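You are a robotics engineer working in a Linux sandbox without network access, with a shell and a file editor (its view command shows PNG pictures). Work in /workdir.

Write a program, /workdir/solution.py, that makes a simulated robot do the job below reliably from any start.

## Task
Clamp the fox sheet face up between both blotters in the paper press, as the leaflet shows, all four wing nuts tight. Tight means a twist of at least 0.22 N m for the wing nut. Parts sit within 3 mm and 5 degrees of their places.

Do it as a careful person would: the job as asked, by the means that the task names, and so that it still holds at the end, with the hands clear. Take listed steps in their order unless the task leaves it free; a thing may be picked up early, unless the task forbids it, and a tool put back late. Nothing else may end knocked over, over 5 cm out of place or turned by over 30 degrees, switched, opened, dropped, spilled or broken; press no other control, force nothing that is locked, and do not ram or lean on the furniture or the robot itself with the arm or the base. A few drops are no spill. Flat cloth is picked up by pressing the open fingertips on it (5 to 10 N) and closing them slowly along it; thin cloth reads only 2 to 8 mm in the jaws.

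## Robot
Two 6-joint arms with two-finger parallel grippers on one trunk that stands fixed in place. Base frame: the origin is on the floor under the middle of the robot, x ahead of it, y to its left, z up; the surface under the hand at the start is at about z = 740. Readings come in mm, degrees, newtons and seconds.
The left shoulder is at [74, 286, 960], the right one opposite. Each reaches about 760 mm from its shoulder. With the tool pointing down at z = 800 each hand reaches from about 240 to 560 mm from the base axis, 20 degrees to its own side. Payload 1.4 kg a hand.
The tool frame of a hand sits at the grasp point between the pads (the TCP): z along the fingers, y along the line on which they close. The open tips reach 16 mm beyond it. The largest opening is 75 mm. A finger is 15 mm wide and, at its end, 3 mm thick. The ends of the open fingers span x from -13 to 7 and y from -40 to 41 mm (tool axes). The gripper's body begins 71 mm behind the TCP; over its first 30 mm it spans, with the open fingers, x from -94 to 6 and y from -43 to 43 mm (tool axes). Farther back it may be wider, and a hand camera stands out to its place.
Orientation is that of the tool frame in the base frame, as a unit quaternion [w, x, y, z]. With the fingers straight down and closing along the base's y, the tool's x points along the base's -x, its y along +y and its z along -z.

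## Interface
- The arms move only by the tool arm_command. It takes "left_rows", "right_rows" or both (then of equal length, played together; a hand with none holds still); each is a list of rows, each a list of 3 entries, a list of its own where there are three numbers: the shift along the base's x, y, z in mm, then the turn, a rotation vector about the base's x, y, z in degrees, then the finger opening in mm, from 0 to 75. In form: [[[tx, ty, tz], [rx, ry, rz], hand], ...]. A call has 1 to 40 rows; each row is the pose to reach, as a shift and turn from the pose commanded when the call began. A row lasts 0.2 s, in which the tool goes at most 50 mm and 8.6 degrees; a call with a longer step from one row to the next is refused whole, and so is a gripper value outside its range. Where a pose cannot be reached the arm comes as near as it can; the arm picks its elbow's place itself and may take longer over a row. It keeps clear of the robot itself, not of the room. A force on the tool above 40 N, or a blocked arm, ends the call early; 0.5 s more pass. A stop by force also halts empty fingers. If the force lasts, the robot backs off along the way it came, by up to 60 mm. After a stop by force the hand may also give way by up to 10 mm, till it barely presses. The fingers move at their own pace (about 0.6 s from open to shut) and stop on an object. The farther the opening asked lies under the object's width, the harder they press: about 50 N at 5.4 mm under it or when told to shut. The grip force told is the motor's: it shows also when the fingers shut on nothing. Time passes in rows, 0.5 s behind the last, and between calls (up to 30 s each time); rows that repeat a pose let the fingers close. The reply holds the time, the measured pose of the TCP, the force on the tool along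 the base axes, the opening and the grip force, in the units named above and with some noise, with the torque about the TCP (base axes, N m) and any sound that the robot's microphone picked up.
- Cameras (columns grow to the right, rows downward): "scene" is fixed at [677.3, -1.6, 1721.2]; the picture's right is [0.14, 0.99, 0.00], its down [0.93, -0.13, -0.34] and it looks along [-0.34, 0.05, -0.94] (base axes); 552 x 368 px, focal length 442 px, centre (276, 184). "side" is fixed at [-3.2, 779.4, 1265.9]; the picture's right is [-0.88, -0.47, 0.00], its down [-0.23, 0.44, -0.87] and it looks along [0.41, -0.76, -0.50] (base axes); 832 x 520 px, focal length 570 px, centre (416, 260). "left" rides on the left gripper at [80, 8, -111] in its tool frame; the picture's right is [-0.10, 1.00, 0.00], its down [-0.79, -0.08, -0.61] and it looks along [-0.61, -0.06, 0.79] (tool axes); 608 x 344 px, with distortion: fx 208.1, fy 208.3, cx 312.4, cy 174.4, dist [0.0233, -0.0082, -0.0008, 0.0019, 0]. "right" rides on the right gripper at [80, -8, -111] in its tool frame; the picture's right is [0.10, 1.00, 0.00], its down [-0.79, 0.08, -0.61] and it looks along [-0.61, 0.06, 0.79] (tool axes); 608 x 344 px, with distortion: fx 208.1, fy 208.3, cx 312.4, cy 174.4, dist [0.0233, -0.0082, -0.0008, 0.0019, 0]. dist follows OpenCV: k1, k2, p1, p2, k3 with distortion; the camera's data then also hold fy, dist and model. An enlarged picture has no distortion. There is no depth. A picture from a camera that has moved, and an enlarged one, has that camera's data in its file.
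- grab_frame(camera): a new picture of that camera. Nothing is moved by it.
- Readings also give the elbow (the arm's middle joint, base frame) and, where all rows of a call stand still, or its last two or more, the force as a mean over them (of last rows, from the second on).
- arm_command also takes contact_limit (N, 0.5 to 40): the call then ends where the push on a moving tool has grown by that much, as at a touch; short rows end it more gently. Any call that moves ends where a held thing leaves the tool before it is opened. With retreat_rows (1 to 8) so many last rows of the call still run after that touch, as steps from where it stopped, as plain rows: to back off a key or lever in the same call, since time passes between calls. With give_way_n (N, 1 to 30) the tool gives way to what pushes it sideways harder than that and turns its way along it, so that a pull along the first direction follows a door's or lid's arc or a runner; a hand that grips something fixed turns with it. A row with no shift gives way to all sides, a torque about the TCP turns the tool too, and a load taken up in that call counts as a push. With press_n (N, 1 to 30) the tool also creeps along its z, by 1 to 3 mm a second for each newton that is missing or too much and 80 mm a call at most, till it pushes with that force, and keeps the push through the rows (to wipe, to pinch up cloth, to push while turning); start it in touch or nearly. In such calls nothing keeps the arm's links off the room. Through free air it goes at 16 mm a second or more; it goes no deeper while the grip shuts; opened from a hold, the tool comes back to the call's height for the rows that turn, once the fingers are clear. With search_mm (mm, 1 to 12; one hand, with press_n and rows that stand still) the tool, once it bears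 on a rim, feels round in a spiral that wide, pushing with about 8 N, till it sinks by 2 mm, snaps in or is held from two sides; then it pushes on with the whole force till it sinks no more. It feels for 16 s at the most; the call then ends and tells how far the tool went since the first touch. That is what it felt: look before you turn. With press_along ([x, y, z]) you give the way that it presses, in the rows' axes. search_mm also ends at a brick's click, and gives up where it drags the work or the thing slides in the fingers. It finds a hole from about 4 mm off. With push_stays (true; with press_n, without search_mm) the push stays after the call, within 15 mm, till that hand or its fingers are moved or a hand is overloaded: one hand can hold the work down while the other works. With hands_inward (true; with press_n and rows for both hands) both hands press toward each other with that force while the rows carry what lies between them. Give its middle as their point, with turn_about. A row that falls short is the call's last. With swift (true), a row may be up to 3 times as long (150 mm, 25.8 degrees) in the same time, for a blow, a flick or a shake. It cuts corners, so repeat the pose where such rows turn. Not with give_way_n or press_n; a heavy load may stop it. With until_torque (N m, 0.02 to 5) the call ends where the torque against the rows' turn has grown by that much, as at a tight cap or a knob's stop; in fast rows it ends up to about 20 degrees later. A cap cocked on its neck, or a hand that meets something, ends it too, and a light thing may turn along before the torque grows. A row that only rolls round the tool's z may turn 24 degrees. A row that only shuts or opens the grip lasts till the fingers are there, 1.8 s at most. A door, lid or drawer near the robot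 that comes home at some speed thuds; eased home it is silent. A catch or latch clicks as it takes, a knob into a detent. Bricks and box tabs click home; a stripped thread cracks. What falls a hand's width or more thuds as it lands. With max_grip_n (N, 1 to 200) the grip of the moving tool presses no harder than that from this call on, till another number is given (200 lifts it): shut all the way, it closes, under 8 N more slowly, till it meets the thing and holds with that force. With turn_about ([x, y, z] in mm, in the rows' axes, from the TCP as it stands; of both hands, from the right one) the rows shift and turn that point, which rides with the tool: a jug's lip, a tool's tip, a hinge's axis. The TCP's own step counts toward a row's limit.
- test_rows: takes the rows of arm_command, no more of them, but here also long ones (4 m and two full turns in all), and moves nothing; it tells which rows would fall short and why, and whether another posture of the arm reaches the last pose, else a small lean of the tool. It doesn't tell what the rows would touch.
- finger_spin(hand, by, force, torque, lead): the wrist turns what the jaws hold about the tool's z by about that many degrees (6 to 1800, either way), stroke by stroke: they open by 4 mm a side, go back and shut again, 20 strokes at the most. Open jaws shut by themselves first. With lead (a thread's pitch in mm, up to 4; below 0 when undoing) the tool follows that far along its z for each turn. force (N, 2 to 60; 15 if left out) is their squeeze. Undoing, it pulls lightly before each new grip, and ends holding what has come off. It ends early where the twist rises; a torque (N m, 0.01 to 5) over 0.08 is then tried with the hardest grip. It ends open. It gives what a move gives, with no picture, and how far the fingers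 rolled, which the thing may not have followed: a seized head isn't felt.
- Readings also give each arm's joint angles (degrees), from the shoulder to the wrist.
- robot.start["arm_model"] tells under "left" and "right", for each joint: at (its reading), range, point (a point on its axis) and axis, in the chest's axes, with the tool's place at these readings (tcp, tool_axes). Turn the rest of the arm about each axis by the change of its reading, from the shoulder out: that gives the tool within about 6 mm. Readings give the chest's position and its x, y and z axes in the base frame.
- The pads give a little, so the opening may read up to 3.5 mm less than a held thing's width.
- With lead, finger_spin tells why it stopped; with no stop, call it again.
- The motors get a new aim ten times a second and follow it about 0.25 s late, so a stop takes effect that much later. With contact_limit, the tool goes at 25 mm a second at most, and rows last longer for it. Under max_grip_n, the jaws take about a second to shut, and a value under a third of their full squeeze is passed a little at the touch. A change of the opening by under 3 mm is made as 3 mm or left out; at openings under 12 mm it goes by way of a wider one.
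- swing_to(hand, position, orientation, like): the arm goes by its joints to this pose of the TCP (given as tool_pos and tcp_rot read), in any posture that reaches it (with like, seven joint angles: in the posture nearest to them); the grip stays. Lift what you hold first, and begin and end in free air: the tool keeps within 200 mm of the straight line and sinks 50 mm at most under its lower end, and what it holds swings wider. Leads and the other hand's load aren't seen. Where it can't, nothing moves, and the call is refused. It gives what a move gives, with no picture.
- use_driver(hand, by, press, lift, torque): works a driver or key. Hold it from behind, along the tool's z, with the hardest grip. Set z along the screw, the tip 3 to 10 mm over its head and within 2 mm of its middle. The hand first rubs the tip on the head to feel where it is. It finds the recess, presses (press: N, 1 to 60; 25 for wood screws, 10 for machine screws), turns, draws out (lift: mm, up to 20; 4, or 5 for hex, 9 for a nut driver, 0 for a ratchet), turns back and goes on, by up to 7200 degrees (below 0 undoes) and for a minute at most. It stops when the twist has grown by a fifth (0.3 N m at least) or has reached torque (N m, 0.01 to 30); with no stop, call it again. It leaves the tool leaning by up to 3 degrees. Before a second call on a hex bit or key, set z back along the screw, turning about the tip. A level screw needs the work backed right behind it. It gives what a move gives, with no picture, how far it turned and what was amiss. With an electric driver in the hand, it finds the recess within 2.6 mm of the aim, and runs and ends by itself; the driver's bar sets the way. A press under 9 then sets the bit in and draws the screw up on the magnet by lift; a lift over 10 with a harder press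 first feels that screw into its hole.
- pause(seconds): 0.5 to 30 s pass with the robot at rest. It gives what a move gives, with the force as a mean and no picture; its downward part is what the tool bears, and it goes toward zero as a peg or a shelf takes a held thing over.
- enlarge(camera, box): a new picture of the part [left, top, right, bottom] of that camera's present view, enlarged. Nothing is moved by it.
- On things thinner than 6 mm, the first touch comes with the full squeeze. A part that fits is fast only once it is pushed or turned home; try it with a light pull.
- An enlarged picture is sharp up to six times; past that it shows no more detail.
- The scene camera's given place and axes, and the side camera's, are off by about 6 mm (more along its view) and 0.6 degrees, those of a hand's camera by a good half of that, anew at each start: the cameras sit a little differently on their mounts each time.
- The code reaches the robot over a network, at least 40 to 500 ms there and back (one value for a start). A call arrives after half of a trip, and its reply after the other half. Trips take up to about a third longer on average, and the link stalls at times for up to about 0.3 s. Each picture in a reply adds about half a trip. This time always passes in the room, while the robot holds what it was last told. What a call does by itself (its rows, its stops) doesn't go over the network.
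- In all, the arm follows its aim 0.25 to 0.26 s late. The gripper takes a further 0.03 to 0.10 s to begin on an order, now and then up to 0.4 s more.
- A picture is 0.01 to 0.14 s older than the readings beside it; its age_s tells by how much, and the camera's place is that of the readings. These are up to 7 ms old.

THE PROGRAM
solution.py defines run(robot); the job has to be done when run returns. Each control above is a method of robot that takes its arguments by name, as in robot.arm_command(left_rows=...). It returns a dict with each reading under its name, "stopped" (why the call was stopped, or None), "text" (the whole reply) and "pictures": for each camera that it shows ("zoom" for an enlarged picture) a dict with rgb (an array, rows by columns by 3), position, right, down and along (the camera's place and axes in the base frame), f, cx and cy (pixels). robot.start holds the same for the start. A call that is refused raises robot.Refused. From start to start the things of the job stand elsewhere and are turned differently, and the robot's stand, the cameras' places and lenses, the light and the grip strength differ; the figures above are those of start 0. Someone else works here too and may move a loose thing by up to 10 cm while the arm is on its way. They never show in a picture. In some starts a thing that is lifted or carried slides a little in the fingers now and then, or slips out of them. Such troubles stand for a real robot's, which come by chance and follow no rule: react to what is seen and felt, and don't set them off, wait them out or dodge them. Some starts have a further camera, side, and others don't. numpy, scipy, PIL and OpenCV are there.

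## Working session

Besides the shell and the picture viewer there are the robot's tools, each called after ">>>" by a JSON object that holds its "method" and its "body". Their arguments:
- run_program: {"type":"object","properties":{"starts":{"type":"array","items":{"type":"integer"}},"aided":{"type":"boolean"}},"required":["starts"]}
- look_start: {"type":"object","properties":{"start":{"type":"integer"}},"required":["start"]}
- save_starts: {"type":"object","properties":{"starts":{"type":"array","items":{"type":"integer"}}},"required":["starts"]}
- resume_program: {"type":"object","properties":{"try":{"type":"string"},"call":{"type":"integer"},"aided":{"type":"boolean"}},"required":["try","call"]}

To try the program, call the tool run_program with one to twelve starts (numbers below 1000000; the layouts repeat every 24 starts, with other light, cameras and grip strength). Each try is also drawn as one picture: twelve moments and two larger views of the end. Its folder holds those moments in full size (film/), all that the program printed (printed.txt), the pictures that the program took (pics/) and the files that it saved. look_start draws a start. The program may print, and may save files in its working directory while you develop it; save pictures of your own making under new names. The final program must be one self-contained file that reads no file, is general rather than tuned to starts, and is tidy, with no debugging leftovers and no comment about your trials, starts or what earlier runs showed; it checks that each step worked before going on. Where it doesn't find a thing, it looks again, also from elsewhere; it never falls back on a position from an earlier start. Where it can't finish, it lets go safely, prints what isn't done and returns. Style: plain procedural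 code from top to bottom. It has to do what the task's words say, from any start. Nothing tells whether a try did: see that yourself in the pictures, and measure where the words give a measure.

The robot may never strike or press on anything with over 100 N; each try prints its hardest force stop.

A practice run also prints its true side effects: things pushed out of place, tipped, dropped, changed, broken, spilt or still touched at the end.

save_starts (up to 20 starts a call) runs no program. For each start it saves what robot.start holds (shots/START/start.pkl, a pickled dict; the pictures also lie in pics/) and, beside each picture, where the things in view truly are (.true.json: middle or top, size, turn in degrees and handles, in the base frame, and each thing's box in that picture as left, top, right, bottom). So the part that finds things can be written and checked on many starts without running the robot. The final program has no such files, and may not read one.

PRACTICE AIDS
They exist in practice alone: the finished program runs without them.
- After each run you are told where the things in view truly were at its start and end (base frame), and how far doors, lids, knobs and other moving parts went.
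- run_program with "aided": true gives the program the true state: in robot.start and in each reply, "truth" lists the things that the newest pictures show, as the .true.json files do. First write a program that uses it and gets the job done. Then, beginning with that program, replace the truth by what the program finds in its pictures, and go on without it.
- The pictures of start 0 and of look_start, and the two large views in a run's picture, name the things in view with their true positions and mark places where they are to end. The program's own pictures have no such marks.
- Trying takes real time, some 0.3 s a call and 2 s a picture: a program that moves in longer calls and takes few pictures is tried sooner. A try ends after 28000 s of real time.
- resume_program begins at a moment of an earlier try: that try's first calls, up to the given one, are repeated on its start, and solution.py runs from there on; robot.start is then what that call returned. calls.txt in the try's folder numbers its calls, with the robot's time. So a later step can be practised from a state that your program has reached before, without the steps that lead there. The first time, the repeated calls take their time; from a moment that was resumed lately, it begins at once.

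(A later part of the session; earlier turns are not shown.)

```bash
cd /workdir && ls && wc -l src/*.py && cat build.py && cat src/dev.py
```

```text
ana1.py
ana2.py
ana3.py
ana4.py
build.py
cal1.pkl
cal1.py
cal2.py
col.py
exp1.py
exp2.py
exp3.py
exp4.py
exp5.py
exp6.py
exp7.py
exp8.py
exp9.py
fing.py
fing2.py
lg.sh
lg2.sh
lib.py
map1.py
meas.py
meas2.py
meas3.py
mm.py
mont.py
off.py
old
pics
runs
shots
solution.py
src
start0
t1.py
t10.py
t2.py
t3.py
t4.py
t5.py
t6.py
t7.py
t8.py
t9.py
t_cand.py
tab.py
   123 src/a_geom.py
   350 src/b_arm.py
   165 src/c_vis.py
   207 src/d_shapes.py
    93 src/dev.py
   304 src/e_survey.py
    73 src/f_cal.py
    90 src/g_grip.py
   258 src/h_sheets.py
   162 src/i_plate.py
   185 src/j_small.py
   151 src/k_nuts.py
   165 src/l_moving.py
   209 src/m_steps.py
  2535 total
import sys,glob,re
# usage: build.py [final | experiment file]
mode=sys.argv[1] if len(sys.argv)>1 else 'dev'
parts=sorted(glob.glob('/workdir/src/[a-z]_*.py'))
s=''.join(open(p).read() for p in parts)
if mode=='final':
    s=''.join(l for l in s.splitlines(True) if not l.rstrip().endswith('# DEV')).rstrip()+'\n'
else:
    s+=open('/workdir/src/dev.py').read()
    open('/workdir/lib.py','w').write(s)
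    if mode!='dev': s+=open(mode).read()
open('/workdir/solution.py','w').write(s)
compile(s,'solution.py','exec')
# development aids
import pickle, time, os
np.set_printoptions(precision=2, suppress=True, linewidth=200)
_n = [0]
def log(*a):
    with open('log.txt', 'a') as f:
        print('[%.0f #%d]' % (getattr(job, 'now', 0), getattr(job, 'calls', 0)), *[('%.2f' % x if isinstance(x, (float, np.floating)) else x) for x in a], file=f)
def overlay(view):
    im = np.ascontiguousarray(view.image[:, :, ::-1].astype('u1'))
    v, uv, w, g = getattr(job, 'last_fit', (None,) * 4)
    if v is view:
        for p, gg, ww in zip(uv, g, w):
            if abs(p).max() < 5000: cv2.circle(im, (int(p[0]), int(p[1])), 1, (0, 255, 0) if gg > .3 else (0, 0, 255) if ww > .3 else (255, 0, 0), -1)
    return im
def show(name, view, *a, **extra):
    _n[0] += 1
    os.makedirs('dbg', exist_ok=True)
    f = 'dbg/%03d_%s' % (_n[0], name)
    cv2.imwrite(f + '.jpg', overlay(view), [1, 88])
    pickle.dump(dict(rgb=view.image.astype('u1'), T=view.T, f=view.f, centre=view.centre, screens=view.screens, tools=[tool_pose(x) for x in job.arms], gaps=[x.gap for x in job.arms], **extra), open(f + '.pkl', 'wb'))
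    log(f[4:], *a)
def load_view(f):
    d = pickle.load(open(f, 'rb'))
    return SimpleNamespace(image=d['rgb'].astype('f4'), **d)
class Spy:
    def __init__(s, r): s.r = r; s.start = r.start; s.Refused = r.Refused; job.calls = 0; job.truth = r.start.get('truth')
    def __getattr__(s, k):
        def call(**kw):
            job.calls += 1
            r = getattr(s.r, k)(**kw)
            job.now = r.get('time_s', getattr(job, 'now', 0))
            if r.get('truth'): job.truth = r['truth']
            odd = [l for l in r['text'].split('\n') if not l.startswith(('time_s', 'left_', 'right_', 'chest', 'left joints', 'right joints', 'taken')) and 'times; it has' not in l]
            if odd: log('   >>', k, ' | '.join(odd)[:400])
            return r
        return call
KINDS = dict(NUT=NUT, WASHER=WASHER, PLATE=PLATE, BLOTTER=BLOTTER, FOX=FOX)
class _P(pickle.Pickler):
    def persistent_id(s, o):
        for k, v in KINDS.items():
            if o is v: return k
class _U(pickle.Unpickler):
    def persistent_load(s, k): return KINDS[k]
def snapshot(name):
    d = {k: v for k, v in vars(job).items() if k not in ('robot', 'last_fit')}
    with open('state_%s.pkl' % name, 'wb') as f: _P(f).dump((d, job.robot.start))
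    log('snapshot', name)
def load_state(f):
    d, start = _U(open(f, 'rb')).load()
    vars(job).update(d)
    for a in job.arms: a.burden = getattr(a, 'burden', 0 * Z)
    for k, v in dict(home=None, stacked=3, surveyed=True, troubled=False).items():
        if not hasattr(job, k): setattr(job, k, v)
    if not hasattr(job, 'seats'): job.seats = new_seats()
    return start
def restore(robot, f):
    start = load_state(f); calls = job.calls
    now = robot.start
    job.robot = Spy(robot); job.robot.start = start; job.calls = calls
    if 'left_tool_pos' in now: note(now)
def truth(name):
    return [t for t in job.truth if t['name'] == name]
def shot(name, cam, P, pad):
    if cam == 'side': v = enlarged('side', camera_pose(job.robot.start['pictures']['side']), P, pad)
    elif cam == 'scene': v = scene_view(P, pad)
    else: v = hand_view(cam, P, pad)
    show(name, v); return v
def record(arm, part, options):
    with open('moves.pkl', 'ab') as f: pickle.dump((arm.name, np.array([inverse(arm, T)[0] for T in part]), arm.q, arm.held and arm.held.kind.half[0], arm.force, arm.torque, arm.gap, list(options)), f)
def rel(*names):
    if not job.truth: return
    job.robot.grab_frame(camera='scene')
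    if not truth('press base'): return log('TRUE no base')
    b=truth('press base')[0]
    log('TRUE',b['centre'][:2],b['yaw'],[(t['name'][-5:],np.subtract(t['centre'],b['centre']).tolist(),wrap(t['yaw']-b['yaw'],180),t['tilt']) for name in names for t in truth(name) if t['tilt'] not in (88,92) and t is not b])

def resume(robot, name):
    import glob
    best = None
    for f in sorted(glob.glob('/workdir/runs/*/state_%s.pkl' % name))[::-1][:60]:
        d, _ = _U(open(f, 'rb')).load()
        miss = abs(d['now'] - robot.start['time_s'])
        if best is None or miss < best[0]: best = (miss, f)
        if miss < 1.2: break
    restore(robot, best[1]); log('RESUMED', best[1][14:], best[0])

def tr(name,near):
    job.robot.grab_frame(camera='scene')
    c=[t for t in job.truth if t['name']==name]
    if not c: log('TRUE none',name);return
    t=min(c,key=lambda t:np.linalg.norm(np.subtract(t['centre'],near)))
    log('TRUE',t['name'],t['centre'],t.get('yaw'),t.get('tilt'))
    return t
```

```bash
cd /workdir && cat src/a_geom.py src/b_arm.py
```

```text
"""Loads the paper press: blotter, fox sheet, blotter, plate, washers, wing nuts.

Lengths are in mm and angles in degrees. A pose is a 4 x 4 matrix. The fixed camera finds
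the parts; each arm is calibrated against the outline on the press base, and its hand
camera guides every grasp and every insertion.
"""
import itertools
from types import SimpleNamespace

import cv2
import numpy as np
from scipy.optimize import least_squares
from scipy.spatial.transform import Rotation

X, Y, Z = np.eye(3)
FLIP = np.diag([-1.0, 1.0, -1.0])

# Heights; the board's top is taken as the datum and the arms are calibrated to it.
TABLE_Z, BOARD_Z, BASE_Z = 740.0, 748.0, 770.5

# Half sizes and other dimensions of the parts.
BOARD = (160.0, 395.0)
PRESS = (118.0, 95.0)
OUTLINE = (85.7, 64.9)
STUDS = np.array([[98.0, 75, 0], [-98, 75, 0], [-98, -75, 0], [98, -75, 0]])
STUD_HEIGHT = 34.5
PLATE_THICK = 12.0
HANDLE, HANDLE_TOP = (50.0, 11.0), 38.0

job = SimpleNamespace()


class Trouble(Exception):
    """A step did not work."""


# ---------------------------------------------------------------- geometry

def rot(axis, degrees):
    return cv2.Rodrigues(np.radians(degrees) * np.asarray(axis, float))[0]


def turn_of(R):
    return Rotation.from_matrix(R).as_rotvec(degrees=True)


def unit(v):
    v = np.asarray(v, float)
    return v / (np.linalg.norm(v, axis=-1, keepdims=True) + 1e-12)


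def pose(R, p):
    T = np.eye(4)
    T[:3, :3], T[:3, 3] = R, p
    return T


def flat(x, y, z, yaw=0.0):
    return pose(rot(Z, yaw), [x, y, z])


def inv(T):
    return pose(T[:3, :3].T, -T[:3, :3].T @ T[:3, 3])


def apply(T, P):
    return np.asarray(P, float) @ T[:3, :3].T + T[:3, 3]


def shifted(T, d):
    return pose(T[:3, :3], T[:3, 3] + d)


def twisted(T, d):
    """T shifted by d[:3] and turned about its own origin by the rotation vector d[3:]."""
    return pose(rot(d[3:], 1) @ T[:3, :3], T[:3, 3] + d[:3])


def turned(T, point, axis, degrees):
    R = rot(axis, degrees)
    return pose(R @ T[:3, :3], point + R @ (T[:3, 3] - point))


def between(A, B):
    """The twist that takes pose A to pose B."""
    return np.r_[B[:3, 3] - A[:3, 3], turn_of(B[:3, :3] @ A[:3, :3].T)]


def heading(v):
    return np.degrees(np.arctan2(v[1], v[0]))


def wrap(degrees, period=360):
    return (degrees + period / 2) % period - period / 2


def tilt_of(T):
    return np.degrees(np.arccos(np.clip(T[2, 2], -1, 1)))


def levelled(T, z):
    return flat(T[0, 3], T[1, 3], z, heading(T[:3, 0]))


def pointing_down(yaw=0.0, lean=0.0):
    """Fingers down, the camera behind them as seen along yaw, the tips leaning ahead."""
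    return rot(Z, yaw) @ rot(Y, -lean) @ FLIP


def ramp(x, low, high):
    return np.clip((x - low) / (high - low), 0, 1)


def box_distance(T, half, P):
    d = np.abs(apply(inv(T), P)) - half
    return np.linalg.norm(np.maximum(d, 0), axis=-1) + np.minimum(d.max(-1), 0)


def box_points(half, step):
    axes = [np.linspace(-h, h, int(2 * h / step) + 2) if h > 1.5 else [0.0] for h in half]
    return np.array(list(itertools.product(*axes)))


# ---------------------------------------------------------------- arm model

JOINT_RANGE = np.array([[-148, 148], [-88, 118], [-88, 85], [-178, -2], [-88, 88], [-118, 118.0]])
UPPER_ARM, FOREARM, WRIST, HAND = 264.0, np.array([245.0, 0, 60]), 74.0, np.array([44.0, 0, 166.3])
FRICTION_BAND = np.array([0.19, 0.7, 0.45, 0.35, 0.34, 0.34])
GEAR_PLAY = 0.15
SOFTNESS = np.array([0.9, 0.9, 0.8, 2.3, 2.5, 2.5])
# Spread of the arm's errors: joint zeros, sag, place of the arm, mount of its camera.
ERROR_SPREAD = np.array([1, 1, 2, 3, 3, 2, 0.01, 0.1, 0.3, 0.5, 0.4, 0.01,
                         15, 15, 15, 4, 4, 4, 0.4, 0.4, 0.4])


def chain(arm, q):
    """Points on the joint axes, the axes and the tool pose for joint angles q."""
    R1 = rot(Z, q[0])
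    R2, R3, R4 = (R1 @ rot(Y, pitch) for pitch in np.cumsum(q[1:4]))
    R5 = R4 @ rot(X, q[4])
    R6 = R5 @ rot(Z, q[5]) @ FLIP
    steps = [arm.root, R1 @ [20, 0, 0], R2[:, 2] * UPPER_ARM, R3 @ FOREARM, -R4[:, 2] * WRIST, 0 * Z]
    points = np.cumsum(steps, axis=0)
    axes = np.array([Z, R1[:, 1], R1[:, 1], R1[:, 1], R4[:, 0], R5[:, 2]])
    return points, axes, pose(R6, points[5] + R6 @ HAND)


def forward(arm, q):
    return chain(arm, q)[2]


def inverse(arm, T):
    """Joint angles for a tool pose, and how many mm the arm is short of full stretch."""
    wrist = T[:3, 3] - T[:3, :3] @ HAND - arm.root
    pan = heading(wrist)
    M = rot(Z, -pan) @ T[:3, :3] @ FLIP
    pitch, side, roll = np.degrees([np.arctan2(M[0, 2], M[2, 2]), np.arcsin(np.clip(-M[1, 2], -1, 1)),
                                    np.arctan2(M[1, 0], M[1, 1])])
    v = rot(Z, -pan) @ wrist - [20, 0, 0] + rot(Y, pitch)[:, 2] * WRIST
    span, fore = np.hypot(v[0], v[2]), np.linalg.norm(FOREARM)
    bend = np.arccos(np.clip((span ** 2 - UPPER_ARM ** 2 - fore ** 2) / (2 * UPPER_ARM * fore), -1, 1))
    lift = np.degrees(np.arctan2(v[0], v[2]) - np.arctan2(fore * np.sin(bend), UPPER_ARM + fore * np.cos(bend)))
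    elbow = np.degrees(bend - np.arctan2(FOREARM[0], FOREARM[2]))
    return np.array([pan, lift, elbow, pitch - lift - elbow, side, roll]), UPPER_ARM + fore - span


def gravity_torques(arm, q):
    points, axes, T = chain(arm, q)
    masses = [(1, 1.4, points[1:3].mean(0)), (2, 1.0, points[2:4].mean(0)), (4, 0.9, points[4]),
              (5, 0.7, points[4] + 85 * T[:3, 2])]
    torques = np.zeros(6)
    for joint, kg, centre in masses:
        torques[:joint + 1] += (np.cross(centre - points, -0.00981 * kg * Z) * axes).sum(1)[:joint + 1]
    return torques - [0, 7, 4, 0, 0, 0]


def load_torques(arm, q):
    """The joint torques from the burden, the force that is expected on the tool."""
    if not arm.burden.any():
        return np.zeros(6)
    points, axes, T = chain(arm, q)
    return (np.cross(T[:3, 3] - points, 0.001 * arm.burden) * axes).sum(1)


def joint_errors(arm, q):
    return arm.errors[:6] + arm.errors[6:12] * (gravity_torques(arm, q) + load_torques(arm, q))


def true_pose(arm, q, play=0.0):
    return shifted(forward(arm, q + joint_errors(arm, q) + play * np.eye(6)[0]), arm.errors[12:15])


def joints_for(arm, T):
    """Joint readings that truly put the tool at T, and the room left to the arm's limits."""
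    q, spare = inverse(arm, shifted(T, -arm.errors[12:15]))
    q = q - joint_errors(arm, q - arm.errors[:6])
    room = np.minimum(q - JOINT_RANGE[:, 0], JOINT_RANGE[:, 1] - q).min() - 1.5
    return q, min(room, spare - 3, (q[2] + 64) / 2)


def tool_pose(arm):
    return true_pose(arm, arm.q, arm.play)


def camera_mount(arm):
    return twisted(arm.mount, arm.errors[15:])


def read_pose(reading, name):
    w, x, y, z = reading[name + "_tcp_rot"]
    return pose(Rotation.from_quat([x, y, z, w]).as_matrix(), reading[name + "_tool_pos"])


def make_arm(name):
    start = job.robot.start
    first_axis = start["arm_model"][name]["point"][0]
    T = read_pose(start, name)
    arm = SimpleNamespace(name=name, side=1 if name == "left" else -1, command=T, errors=np.zeros(21),
                          root=np.add(start["chest position"], [first_axis[0], first_axis[1], 0]),
                          mount=inv(T) @ camera_pose(start["pictures"][name]), play=0.0,
                          opening=75.0, held=None, hold=None, load=None, burden=0 * Z, sag=np.zeros(6), adrift=False)
    arm.q = inverse(arm, T)[0]
    return arm


def note(reply):
    """Takes over the readings of a reply."""
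    for arm in job.arms:
        if arm.name + "_tool_pos" in reply:
            q = inverse(arm, read_pose(reply, arm.name))[0]
            arm.play = np.clip(arm.play - (q[0] - arm.q[0]), -GEAR_PLAY, GEAR_PLAY)
            arm.q = q
            arm.gap = reply[arm.name + "_finger_gap"]
            arm.force = np.array(reply.get(arm.name + "_mean force", reply[arm.name + "_wrist_force"]))
            arm.torque = np.array(reply[arm.name + "_wrist_torque"])
    return reply


# ---------------------------------------------------------------- clearance

def hand_balls(opening):
    """Balls (x, y, z, radius) that fill the hand, in tool axes."""
    finger = [(4, 1.5, 14, 2), (-3, 1.5, 14, 2), (3, 2.5, 5, 3), (-11, 2.5, 4, 3), (2, 3.5, -6, 4),
              (-19, 3.5, -6, 4), (0, 6, -20, 6), (-16, 6, -20, 6), (-32, 5, -20, 6), (-4, 10, -38, 10),
              (-26, 10, -38, 10), (-48, 9, -40, 9), (-6, 16, -57, 12), (-34, 16, -57, 12),
              (-62, 16, -57, 12), (-86, 16, -57, 11)]
    balls = [(x, s * (y + opening / 2), z, r) for x, y, z, r in finger for s in (1, -1)]
    balls += [(x, y, -78, 12) for x in (-5, -32, -60, -86) for y in (-32, 0, 32)]
    balls += [(-44, 0, z, 31) for z in (-105, -135)] + [(-44, 0, -170, 40), (-84, 0, -100, 16)]
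    balls += [(x, 0, -124, 10) for x in (10, 35, 60)] + [(87, 0, -121, 20)]
    return np.array(balls, float)


def tool_balls(T, opening, load=None):
    balls = hand_balls(opening)
    if load is not None:
        balls = np.vstack([balls, load])
    return np.c_[apply(T, balls[:, :3]), balls[:, 3]]


def arm_balls(arm, q, opening, load=None):
    points, axes, T = chain(arm, q + arm.errors[:6])
    links = [points[2] + f * (points[3] - points[2]) for f in (0, 0.25, 0.5, 0.75, 1)]
    links += [points[4] + 45 * axes[4], points[1:3].mean(0)]
    balls = np.vstack([np.c_[links, np.full(len(links), 42.0)], tool_balls(T, opening, load)])
    return balls + np.r_[arm.errors[12:15], 0]


def clearances(balls, skip=()):
    """For each thing of the room, the least distance to it from the balls."""
    return np.array([(box_distance(T, half, balls[..., :3]) - balls[..., 3]).min(-1)
                     for name, (T, half) in obstacles().items() if not name.startswith(tuple(skip))])


def clearance(balls, skip=()):
    return clearances(balls, skip).min()


def arms_apart(arm, balls):
    other = job.arms[arm is job.arms[0]]
    theirs = arm_balls(other, other.q, other.opening, other.load)[::2]
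    ours = balls.reshape(-1, 4)[::3]
    return (np.linalg.norm(ours[:, None, :3] - theirs[:, :3], axis=2) - ours[:, 3:] - theirs[:, 3]).min()


def posture_ok(arm, T, opening, margin, skip=(), load=None):
    q, room = joints_for(arm, T)
    return room > 0 and clearance(arm_balls(arm, q, opening, load), skip) > margin


def leg_clear(arm, qa, qb, margin):
    """Whether the joints can go straight from qa to qb; less room is asked to things close to the ends."""
    for degrees in (12, 1.5):
        steps = int(np.abs((qb - qa) * [1.5, 1.5, 1.2, 1, 1, 0.6]).max() / degrees) + 2
        balls = np.array([arm_balls(arm, q, arm.opening, arm.load) for q in np.linspace(qa, qb, steps)])
        room = clearances(balls)
        if (room.min(1) < np.minimum(margin, room[:, [0, -1]].min(1) - 1)).any() or arms_apart(arm, balls) < 25:
            return False
    return True


def plan(arm, goal, margin=22):
    """Joint waypoints from the present posture to the goal that keep clear of the room."""
    def raised(q, height, back):
        T = true_pose(arm, q)
        inward = unit((arm.root - T[:3, 3]) * [1, 1, 0])
        high = joints_for(arm, shifted(T, height * Z + back * inward))[0]
        return np.clip(high, JOINT_RANGE[:, 0] + [4, 4, 26, 4, 4, 4], JOINT_RANGE[:, 1] - 4)

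    lifts = [(0, 0), (35, 0), (80, 10), (140, 30), (210, 60)]
    pairs = sorted(itertools.product(lifts, lifts), key=lambda p: p[0][0] + p[1][0])
    routes = [[raised(arm.q, *a)] * (a[0] > 0) + [raised(goal, *b)] * (b[0] > 0) for a, b in pairs]
    for a, b in pairs:
        first, last = raised(arm.q, *a), raised(goal, *b)
        for folded in ([5, -5, -85], [-10, 0, -75]):
            middle = (first + last) / 2
            middle[1:4] = folded
            routes.append([first, middle, last])
    known = {}
    ends = clearances(np.array([arm_balls(arm, q, arm.opening, arm.load) for q in (arm.q, goal)]))
    for route in routes:
        points = [arm.q] + route + [goal]
        room = clearances(np.array([arm_balls(arm, q, arm.opening, arm.load) for q in points]))
        if (room.min(1) < np.minimum(margin, ends.min(1) - 1)).any():
            continue
        for qa, qb in zip(points, points[1:]):
            key = (qa.tobytes(), qb.tobytes())
            if key not in known:
                known[key] = leg_clear(arm, qa, qb, margin)
            if not known[key]:
                break
        else:
            return points[1:]
    if margin > 8:
        return plan(arm, goal, margin / 2)
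    raise Trouble("no clear way for the %s arm" % arm.name)


# ---------------------------------------------------------------- motion

def send(arm, commands, opening=None, **options):
    """Plays commanded tool poses as rows and returns the last reply."""
    if opening is not None:
        arm.opening = float(np.clip(opening, 0, 75))
    for first in range(0, len(commands), 40):
        part = commands[first:first + 40]
        steps = [between(arm.command, T) for T in part]
        rows = [[d[:3].tolist(), d[3:].tolist(), arm.opening] for d in steps]
        reply = note(job.robot.arm_command(**{arm.name + "_rows": rows}, **options))
        record(arm, [arm.command] + part, options)  # DEV
        arm.command = part[-1]
        if reply["stopped"]:
            arm.command, arm.adrift = forward(arm, arm.q), True
            break
    return reply


def joint_rows(arm, waypoints, speed, start=None):
    """Commanded poses along joint waypoints at up to speed mm a row, eased at both ends."""
    points = [inverse(arm, arm.command)[0] if start is None else start] + list(waypoints)
    fine = [points[0]]
    for qa, qb in zip(points, points[1:]):
        count = int(np.abs(qb - qa).max() / 2) + 1
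        fine += [qa + (qb - qa) * (i + 1) / count for i in range(count)]
    poses = [forward(arm, q) for q in fine]
    steps = np.array([between(A, B) for A, B in zip(poses, poses[1:])])
    cost = np.maximum(np.linalg.norm(steps[:, :3], axis=1) / speed,
                      np.linalg.norm(steps[:, 3:], axis=1) / min(8.0, speed / 3))
    along = np.r_[0, np.cumsum(cost + 1e-9)]
    count = int(along[-1]) + 1
    pace = np.r_[0.5, np.ones(count - 1), 0.5] if count > 2 else np.ones(count)
    marks = np.cumsum(pace) / pace.sum() * along[-1]
    return [forward(arm, np.array([np.interp(m, along, joint) for joint in np.transpose(fine)])) for m in marks]


def against_friction(arm, goal, start):
    """The joint command that ends at the goal readings although the joints drag."""
    command = goal + arm.sag + FRICTION_BAND * np.clip((goal - start) / 0.12, -1, 1) - SOFTNESS * load_torques(arm, goal)
    return np.clip(command, JOINT_RANGE[:, 0] + 0.3, JOINT_RANGE[:, 1] - 0.3)


def goal_joints(arm, T):
    q, room = joints_for(arm, T)
    if room < -1.4:
        raise Trouble("out of the %s arm's reach" % arm.name)
    q[0] -= np.clip(arm.play - 3 * (q[0] - arm.play - arm.q[0]), -GEAR_PLAY, GEAR_PLAY)
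    return q


def checked(reply):
    if reply["stopped"]:
        raise Trouble("the arm was stopped: " + reply["stopped"])
    return reply


def regain(arm):
    """After a stopped call the commanded pose is not known exactly; this sets it anew, in free air."""
    if arm.adrift:
        T = forward(arm, arm.q)
        x, y, z, w = Rotation.from_matrix(T[:3, :3]).as_quat()
        note(job.robot.swing_to(hand=arm.name, position=T[:3, 3].tolist(), orientation=[w, x, y, z]))
        arm.command, arm.adrift = T, False


def travel_joints(arm, goal, speed=46):
    """Goes to a posture in free air by a clear way, slowing down at its corners."""
    regain(arm)
    route, rows = plan(arm, goal), []
    route = [against_friction(arm, end, start) for start, end in zip([arm.q] + route, route)]
    for start, end in zip([None] + route, route):
        rows += joint_rows(arm, [end], speed, start)
    return checked(send(arm, rows))


def travel(arm, T, opening=None, speed=46):
    """Takes the tool to a pose in free air, with the other arm folded away."""
    if opening is not None and abs(opening - arm.opening) > 2:
        arm.opening = opening
    park(job.arms[arm is job.arms[0]])
    return travel_joints(arm, goal_joints(arm, T), speed)


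def glide_route(arm, poses):
    """Joint commands that take the tool along straight lines through the poses."""
    route, here, q = [], tool_pose(arm), arm.q
    for T in poses:
        d = between(here, T)
        count = int(max(np.linalg.norm(d[:3]) / 8, np.linalg.norm(d[3:]) / 4)) + 1
        for i in range(count):
            goal = goal_joints(arm, twisted(here, d * (i + 1) / count))
            route.append(against_friction(arm, goal, q))
            q = goal
        here = T
    return route


def glide(arm, *poses, opening=None, speed=20, **options):
    return send(arm, joint_rows(arm, glide_route(arm, poses), speed), opening, **options)


def settle(arm, T, within=0.8, tries=6):
    """Corrects the command until the readings put the tool at T; the wrist takes up the last bit."""
    for _ in range(tries):
        off = between(tool_pose(arm), T)
        aside, close = np.hypot(*off[:2]), abs(off[2]) < 1 + within and np.linalg.norm(off[3:]) < 1.4
        if close and aside < within:
            return
        goal = goal_joints(arm, T)
        if close and aside < 3:
            points, axes, here = chain(arm, arm.q + arm.errors[:6])
            levers = np.radians(np.cross(axes, here[:3, 3] - points))[3:5, :2]
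            goal = arm.q + np.r_[0, 0, 0, np.linalg.solve(levers @ levers.T + 0.3 * np.eye(2), levers @ off[:2]), 0]
        moving = np.abs(goal - arm.q) > 0.05
        command = np.where(moving, against_friction(arm, goal, arm.q), inverse(arm, arm.command)[0])
        checked(send(arm, joint_rows(arm, [command], 20)))
        limit = 0.4 + np.linalg.norm(arm.burden) / 3
        arm.sag = np.clip(arm.sag + 0.3 * (goal - arm.q) * moving, -limit, limit)
    log("settle gave up", between(tool_pose(arm), T))  # DEV


def fingers(arm, opening, force=200):
    """Opens or shuts the fingers and returns the gap."""
    send(arm, [arm.command], opening, max_grip_n=force)
    return arm.gap


def park(arm):
    """Folds the arm away to its own side, out of the fixed camera's view of the board."""
    goal = np.array([85 * arm.side, -5, 5, -20, 0, 0.0])
    if np.abs(goal - arm.q).max() > 5:
        travel_joints(arm, goal)
```

```bash
cd /workdir && cat src/c_vis.py src/d_shapes.py
```

```text
# ---------------------------------------------------------------- pictures

def camera_pose(picture):
    axes = np.c_[picture["right"], picture["down"], picture["along"]]
    return pose(Rotation.from_matrix(axes).as_matrix(), picture["position"])


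def make_view(picture, T):
    return SimpleNamespace(image=picture["rgb"].astype("f4"), T=T, f=picture["f"],
                           centre=np.array([picture["cx"], picture["cy"]]), screens=[])


def project(view, P):
    Q = (np.asarray(P, float) - view.T[:3, 3]) @ view.T[:3, :3]
    return Q[..., :2] / np.maximum(Q[..., 2:], 1) * view.f + view.centre


def back_project(view, pixels, z):
    """Where the rays through the pixels meet the level z."""
    xy = (np.asarray(pixels, float) - view.centre) / view.f
    rays = np.concatenate([xy, np.ones_like(xy[..., :1])], -1) @ view.T[:3, :3].T
    return view.T[:3, 3] + rays * (z - view.T[2, 3]) / rays[..., 2:]


def sample(image, pixels):
    grid = (pixels.reshape(len(pixels), -1, 2) - 0.5).astype("f4")
    values = cv2.remap(image, grid, None, cv2.INTER_LINEAR, borderMode=cv2.BORDER_REPLICATE)
    return values.reshape(pixels.shape[:-1] + image.shape[2:])


def enlarged(camera, T, points, pad):
    """An enlarged picture, from a camera at pose T, that holds the points and pad mm round them."""
    whole = make_view(job.robot.start["pictures"][camera], T)
    size = np.array(whole.image.shape[1::-1], float)
    points = np.reshape(points, (-1, 3))
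    pixels = project(whole, points)
    border = pad * whole.f / max(60, apply(inv(T), points)[:, 2].mean())
    low, high = np.clip(pixels.min(0) - border, 0, size), np.clip(pixels.max(0) + border, 0, size)
    half = size / 2 * np.clip(((high - low) / size).max(), 1 / 6, 0.97)
    middle = np.clip((low + high) / 2, half, size - half)
    box = [int(round(v)) for v in np.r_[middle - half, middle + half]]
    return make_view(job.robot.enlarge(camera=camera, box=box)["pictures"]["zoom"], T)


def finger_bodies(arm):
    rim = np.array([[7, 0, 17], [-6, 0, 17], [7, 4, 17], [-6, 4, 17], [7, 17, -30], [7, 0, -30],
                    [-48, 0, -30], [-48, 8, -30]]) + arm.gap / 2 * Y
    return [apply(tool_pose(arm), rim * [1, side, 1]) for side in (1, -1)]


def arm_bodies(arm, q):
    """Convex bodies round the gripper, its camera and the forearm."""
    T, joints = true_pose(arm, q), chain(arm, q + arm.errors[:6])[0] + arm.errors[12:15]
    return [apply(T, block((52, 45), -200, -30) - 45 * X), apply(T, block((55, 20), -142, -100) + 55 * X),
            (joints[2:5, None] + 36 * np.vstack([np.eye(3), -np.eye(3)])).reshape(-1, 3)]


def scene_view(points, pad):
    view = enlarged("scene", job.scene_pose, points, pad)
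    for arm in job.arms:
        view.screens += finger_bodies(arm) + arm_bodies(arm, arm.q)
    return view


def hand_view(arm, points, pad):
    view = enlarged(arm.name, tool_pose(arm) @ camera_mount(arm), points, pad)
    view.screens = finger_bodies(arm)
    return view


def in_sight(view, P, border=3):
    pixels = project(view, P)
    return ((pixels > border) & (pixels < np.array(view.image.shape[1::-1]) - border)).all(-1)


# ---------------------------------------------------------------- colours

def tints(colour):
    """Logarithms of red over green, blue over green, and green."""
    logs = np.log(colour + 4)
    return logs[..., 0] - logs[..., 1], logs[..., 2] - logs[..., 1], logs[..., 1]


def woody(colour):
    red, blue, _ = tints(colour)
    return ramp(red - blue, 0.10, 0.22) * ramp(red, 0.0, 0.06)


def brassy(colour):
    red, blue, _ = tints(colour)
    return ramp(-blue, 0.12, 0.35) * ramp(-blue - 1.5 * red, -0.05, 0.12)


def bluish(colour):
    red, blue, _ = tints(colour)
    return ramp(blue - red, 0.2, 0.32) * ramp(blue, 0.04, 0.1)


def steely(colour):
    return ramp(colour[..., 2] / (colour[..., 0] + 10), 0.6, 0.85) * ramp(colour[..., 2], 40, 90)


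def greenness(colour):
    red, blue, _ = tints(colour)
    return -red - blue / 2


def darkness(colour):
    return (5.5 - tints(colour)[2]) * (1 - woody(colour) / 4)


def contrast(a, b):
    return np.abs(a - b).sum(-1) / (a + b + 20).sum(-1)


# An edge rule rates the colours just inside, on and just outside a supposed edge.

def dark_line(inside, on, outside):
    sides = np.minimum(inside[..., 1], outside[..., 1])
    return np.clip((sides - on[..., 1]) / (sides + 10), 0, 1) * np.maximum(woody(inside), woody(outside))


def any_edge(inside, on, outside):
    return contrast(inside, outside)


def dark_inside(inside, on, outside):
    return np.maximum((outside - inside).sum(-1), 0) / (inside + outside + 20).sum(-1)


def green_inside(inside, on, outside):
    return contrast(inside, outside) * ramp(greenness(inside) - greenness(outside), 0, 0.08) * (1 - woody(outside))


def bluer(a, b):
    (red, blue, _), (other_red, other_blue, _) = tints(a), tints(b)
    return ramp(blue - red - other_blue + other_red, 0.05, 0.18) * ramp(blue - red, 0, 0.12)


def blue_inside(inside, on, outside):
    return contrast(inside, outside) * np.maximum(bluish(inside), bluer(inside, outside))


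def blue_outside(inside, on, outside):
    return contrast(inside, outside) * bluer(outside, inside)


def shaded_outside(inside, on, outside):
    (red, blue, green), (other_red, other_blue, other_green) = tints(inside), tints(outside)
    step = green - np.minimum(other_green, tints(on)[2])
    return step * (1 - ramp(np.abs(blue - red - other_blue + other_red), 0.08, 0.16))


def wood_inside(inside, on, outside):
    return contrast(inside, outside) * woody(inside)


def wood_outside(inside, on, outside):
    return contrast(inside, outside) * woody(outside)


def brass_inside(inside, on, outside):
    return contrast(inside, outside) * np.maximum(brassy(inside) - 0.7 * brassy(outside), 0)


# ---------------------------------------------------------------- shapes

def corners(half, z=0.0):
    a, b = half[:2]
    return np.array([[a, b, z], [-a, b, z], [-a, -b, z], [a, -b, z]], float)


def along_sides(points, count, closed=True):
    """Points on the sides of a polygon and the directions of these sides."""
    starts, ends = (points, np.roll(points, -1, 0)) if closed else (points[:-1], points[1:])
    share = ((np.arange(count) + 0.5) / count)[:, None]
    P = starts[:, None] + (ends - starts)[:, None] * share
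    return P.reshape(-1, 3), np.repeat(unit(ends - starts), count, 0)


def circle(centre, radius, count):
    angles = np.arange(count) * 2 * np.pi / count
    outward = np.c_[np.cos(angles), np.sin(angles), 0 * angles]
    return centre + radius * outward, np.cross(Z, outward)


def cylinder(radius, low, high):
    return np.vstack([circle(z * Z, radius, 32)[0] for z in (low, high)])


def block(half, low, high):
    return np.vstack([corners(half, low), corners(half, high)])


def picture_plane(eye, P, middle):
    """P as seen from the eye, in mm across the line of sight to the middle; anticlockwise stays so."""
    back = unit(eye - middle)
    across = unit(np.cross([0.6, 0.8, 0] if abs(back[2]) > 0.7 else Z, back))
    Q = (P - eye) @ np.c_[across, np.cross(back, across), back]
    return Q[:, :2] * np.linalg.norm(eye - middle) / np.maximum(-Q[:, 2:], 1)


def rim_of(points):
    return cv2.convexHull(points.astype("f4"), returnPoints=False)[:, 0]


def uncovered(eye, P, parts, margin):
    """Which of the points lie outside the outlines of the convex parts."""
    free, spots = np.ones(len(P), bool), picture_plane(eye, P, P.mean(0))
    for part in parts:
        rim = picture_plane(eye, part, P.mean(0))
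        rim = rim[rim_of(rim)]
        side = unit(np.roll(rim, -1, 0) - rim)
        free &= ((spots[:, None] - rim) * np.c_[side[:, 1], -side[:, 0]]).sum(2).max(1) > margin
    return free


def silhouette(eye, parts, step):
    """Points and directions on the outline of a body made of convex parts."""
    points, directions = [], []
    for i, part in enumerate(parts):
        rim = part[rim_of(picture_plane(eye, part, part.mean(0)))]
        sides = np.roll(rim, -1, 0) - rim
        ends = np.cumsum(np.linalg.norm(sides, axis=1))
        marks = np.arange(step / 2, ends[-1], step)
        side = np.searchsorted(ends, marks)
        D = unit(sides[side])
        P = rim[side] + sides[side] - D * (ends[side] - marks)[:, None]
        free = uncovered(eye, P, parts[:i] + parts[i + 1:], step / 3)
        points.append(P[free])
        directions.append(D[free])
    return np.vstack(points), np.vstack(directions)


def make_kind(body, likeness, rule, step, marks=()):
    """A kind of part: convex pieces, the look of its outline, and edges marked on its top."""
    points = np.vstack(body)
    return SimpleNamespace(body=body, likeness=likeness, rule=rule, step=step, marks=marks,
                           middle=(points.max(0) + points.min(0)) / 2, half=np.ptp(points, axis=0) / 2)


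WING = np.array([[x, y, z] for y in (-1.8, 1.8) for x, z in
                 ((5.9, 2.3), (13.2, 4.4), (19.8, 12.6), (17.3, 20.2), (11.6, 20.2), (6.1, 10.1))])
NUT = make_kind([cylinder(7.9, 0, 10.3), WING, WING * [-1, 1, 1]], brassy, brass_inside, 1.2,
                [circle(10.3 * Z, 4.35, 20) + (dark_inside,)])
WASHER = make_kind([cylinder(11, -4, 4)], darkness, dark_inside, 1.5, [circle(4 * Z, 4.4, 20) + (any_edge,)])
PLATE = make_kind([block(PRESS, 0, PLATE_THICK), block(HANDLE, PLATE_THICK, HANDLE_TOP)], woody, any_edge, 8,
                  [circle(stud + PLATE_THICK * Z, 5, 12) + (dark_inside,) for stud in STUDS])
BASE = make_kind([block(PRESS, -17, 0)], woody, None, 8, [along_sides(corners(OUTLINE), 30) + (dark_line,)])
BLOTTER = make_kind([block((83, 62), -1, 1)], bluish, blue_inside, 5)
FOX = make_kind([block((74, 52.5), -0.3, 0.3)], None, any_edge, 5)


def edges_of(kind, eye):
    """The edges (points, directions, rule) that a part shows to an eye given in its own axes."""
    edges = [silhouette(eye, kind.body, kind.step) + (kind.rule,)] if kind.rule else []
    for P, D, rule in kind.marks:
        if unit(eye - P[0])[2] > 0.3:
            free = uncovered(eye, P, kind.body[1:], kind.step / 3)
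            edges.append((P[free], D[free], rule))
    return edges


# ---------------------------------------------------------------- fitting shapes to pictures

def outward(view, T, P, D):
    """The pixels of the points P, which run anticlockwise along D as seen, and their outward normals."""
    pixels = project(view, apply(T, P))
    tangent = unit(project(view, apply(T, P + 0.1 * D)) - pixels)
    return pixels, np.c_[-tangent[:, 1], tangent[:, 0]]


def find_edges(view, T, P, D, rule, span):
    """Seeks edges up to span pixels across the projected points: their places, normals and strengths."""
    pixels, normal = outward(view, T, P, D)
    steps = np.arange(-int(2 * span) - 5, int(2 * span) + 6) / 2
    spots = (pixels[:, None, None] + steps[:, None, None] * normal[:, None, None]
             + np.array([[-1.5], [0], [1.5]]) * (normal[:, ::-1] * [1, -1])[:, None, None])
    profile = sample(view.image, spots).mean(2)
    score, steps = rule(profile[:, :-8], profile[:, 4:-4], profile[:, 8:]), steps[4:-4]
    peaks = score[:, 1:-1] * (score[:, 1:-1] >= np.maximum(score[:, :-2], score[:, 2:]))
    best, each = np.argmax(peaks * (1 - 0.6 * (steps[1:-1] / span) ** 2), 1), np.arange(len(P))
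    a, b, c = (score[each, best + i] for i in range(3))
    offset = steps[best + 1] + 0.25 * np.clip((a - c) / (a - 2 * b + c - 1e-9), -1, 1)
    if rule is not dark_line:
        across = profile[each[:, None], best[:, None] + np.arange(11)]
        change = across[:, -1:] - across[:, :1]
        mix = ((across - across[:, :1]) * change).sum(2) / ((change ** 2).sum(2) + 1)
        offset = steps[best + 1] + (5.5 - np.clip(mix, 0, 1).sum(1)) / 2
    return pixels + offset[:, None] * normal, normal, ramp(peaks[each, best], 0.025, 0.1)


def fit(view, T, shape, spread, spans, prior=None):
    """Moves the pose T until the shape's edges lie on those in the view.

    The shape is a kind of part or a list of edges; spread tells how far the pose may leave
    the prior. Returns the pose and the share of the visible edge points that were found.
    """
    prior, stiffness = T if prior is None else prior, 1 / np.square(spread)
    for span in spans:
        seen, total = [], 0
        for P, D, rule in shape if isinstance(shape, list) else edges_of(shape, apply(inv(T), view.T[:3, 3])):
            total += len(P)
            if len(P):
                shown = in_sight(view, apply(T, P)) & uncovered(view.T[:3, 3], apply(T, P), view.screens, 0.5)
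                if shown.any():
                    seen.append((P[shown],) + find_edges(view, T, P[shown], D[shown], rule, span))
        if not seen:
            return T, 0.0
        P, spots, normal, strength = (np.concatenate(column) for column in zip(*seen))

        def misses(U):
            return ((project(view, apply(U, P)) - spots) * normal).sum(1)

        for step in range(6):
            miss = misses(T)
            J = np.array([misses(twisted(T, 0.01 * e)) - miss for e in np.eye(6)]).T / 0.01
            scale = max(0.8, 0.7 * span * 0.6 ** step)
            weight = strength / (1 + (miss / scale) ** 2) ** 2 / max(1, scale) ** 2
            T = twisted(T, -np.linalg.solve(J.T @ (J * weight[:, None]) + np.diag(stiffness),
                                            J.T @ (weight * miss) + between(prior, T) * stiffness))
    slack = max(1.5, 0.25 * pixels_per_mm(view, T))
    job.last_fit = view, spots, strength, strength * (np.abs(misses(T)) < slack)  # DEV
    return T, float(np.sum(strength * (np.abs(misses(T)) < slack)) / max(len(P), 0.4 * total))


def pixels_per_mm(view, T):
    return view.f / max(50, apply(inv(view.T), T[:3, 3])[2])


def best_overlaps(view, kind, guesses, reach):
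    """The guesses, each moved level by up to reach mm to where it covers the most likeness; best first."""
    scale = pixels_per_mm(view, guesses[0])
    step = max(1.0, reach * scale / 15)
    shifts = np.stack(np.meshgrid(*[np.arange(-15, 16) * step] * 2), -1).reshape(-1, 1, 2)
    likeness = cv2.GaussianBlur(kind.likeness(view.image).astype("f4"), (0, 0), 0.6 * step)
    depth, rated = max(1.3 * step, kind.step * scale * 0.7), []
    for T in guesses:
        pixels, normal = outward(view, T, *silhouette(apply(inv(T), view.T[:3, 3]), kind.body, 2 * kind.step))
        inner, outer = (sample(likeness, pixels + side * depth * normal + shifts) for side in (-1, 1))
        score = np.clip(inner - outer, -0.4, 0.4).mean(1)
        spot = project(view, T[:3, 3]) + shifts[score.argmax(), 0]
        rated.append((score.max(), pose(T[:3, :3], back_project(view, spot, T[2, 3]))))
    return [T for score, T in sorted(rated, key=lambda r: -r[0])]


def best_fit(view, kind, guesses, reach, spread, enough=0.85):
    """The best of the fits that begin at the guesses and seek edges up to reach mm away."""
    first = max(4, min(22, reach * pixels_per_mm(view, guesses[0])))
    spans = [first, 0.6 * first + 1, 0.3 * first + 1.5, 3, 2]
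    best = (guesses[0], -1.0)
    for T in guesses:
        best = max(best, fit(view, T, kind, spread, spans), key=lambda result: result[1])
        if best[1] > enough:
            break
    fit(view, best[0], kind, spread, [2])  # DEV
    return best


def locate(view, kind, guesses, reach, spread, tries=3):
    """The pose of a part that lies within reach mm of one of the guesses, and how well it fits."""
    return best_fit(view, kind, best_overlaps(view, kind, guesses, reach)[:tries], 1 + reach / 6, spread)


def nudged(T):
    return [T @ flat(x, y, 0) for x, y in ((0, 0), (4, 0), (-4, 0), (0, 4), (0, -4))]


def swivelled(T, angles):
    return [pose(rot(Z, a) @ T[:3, :3], T[:3, 3]) for a in angles]
```

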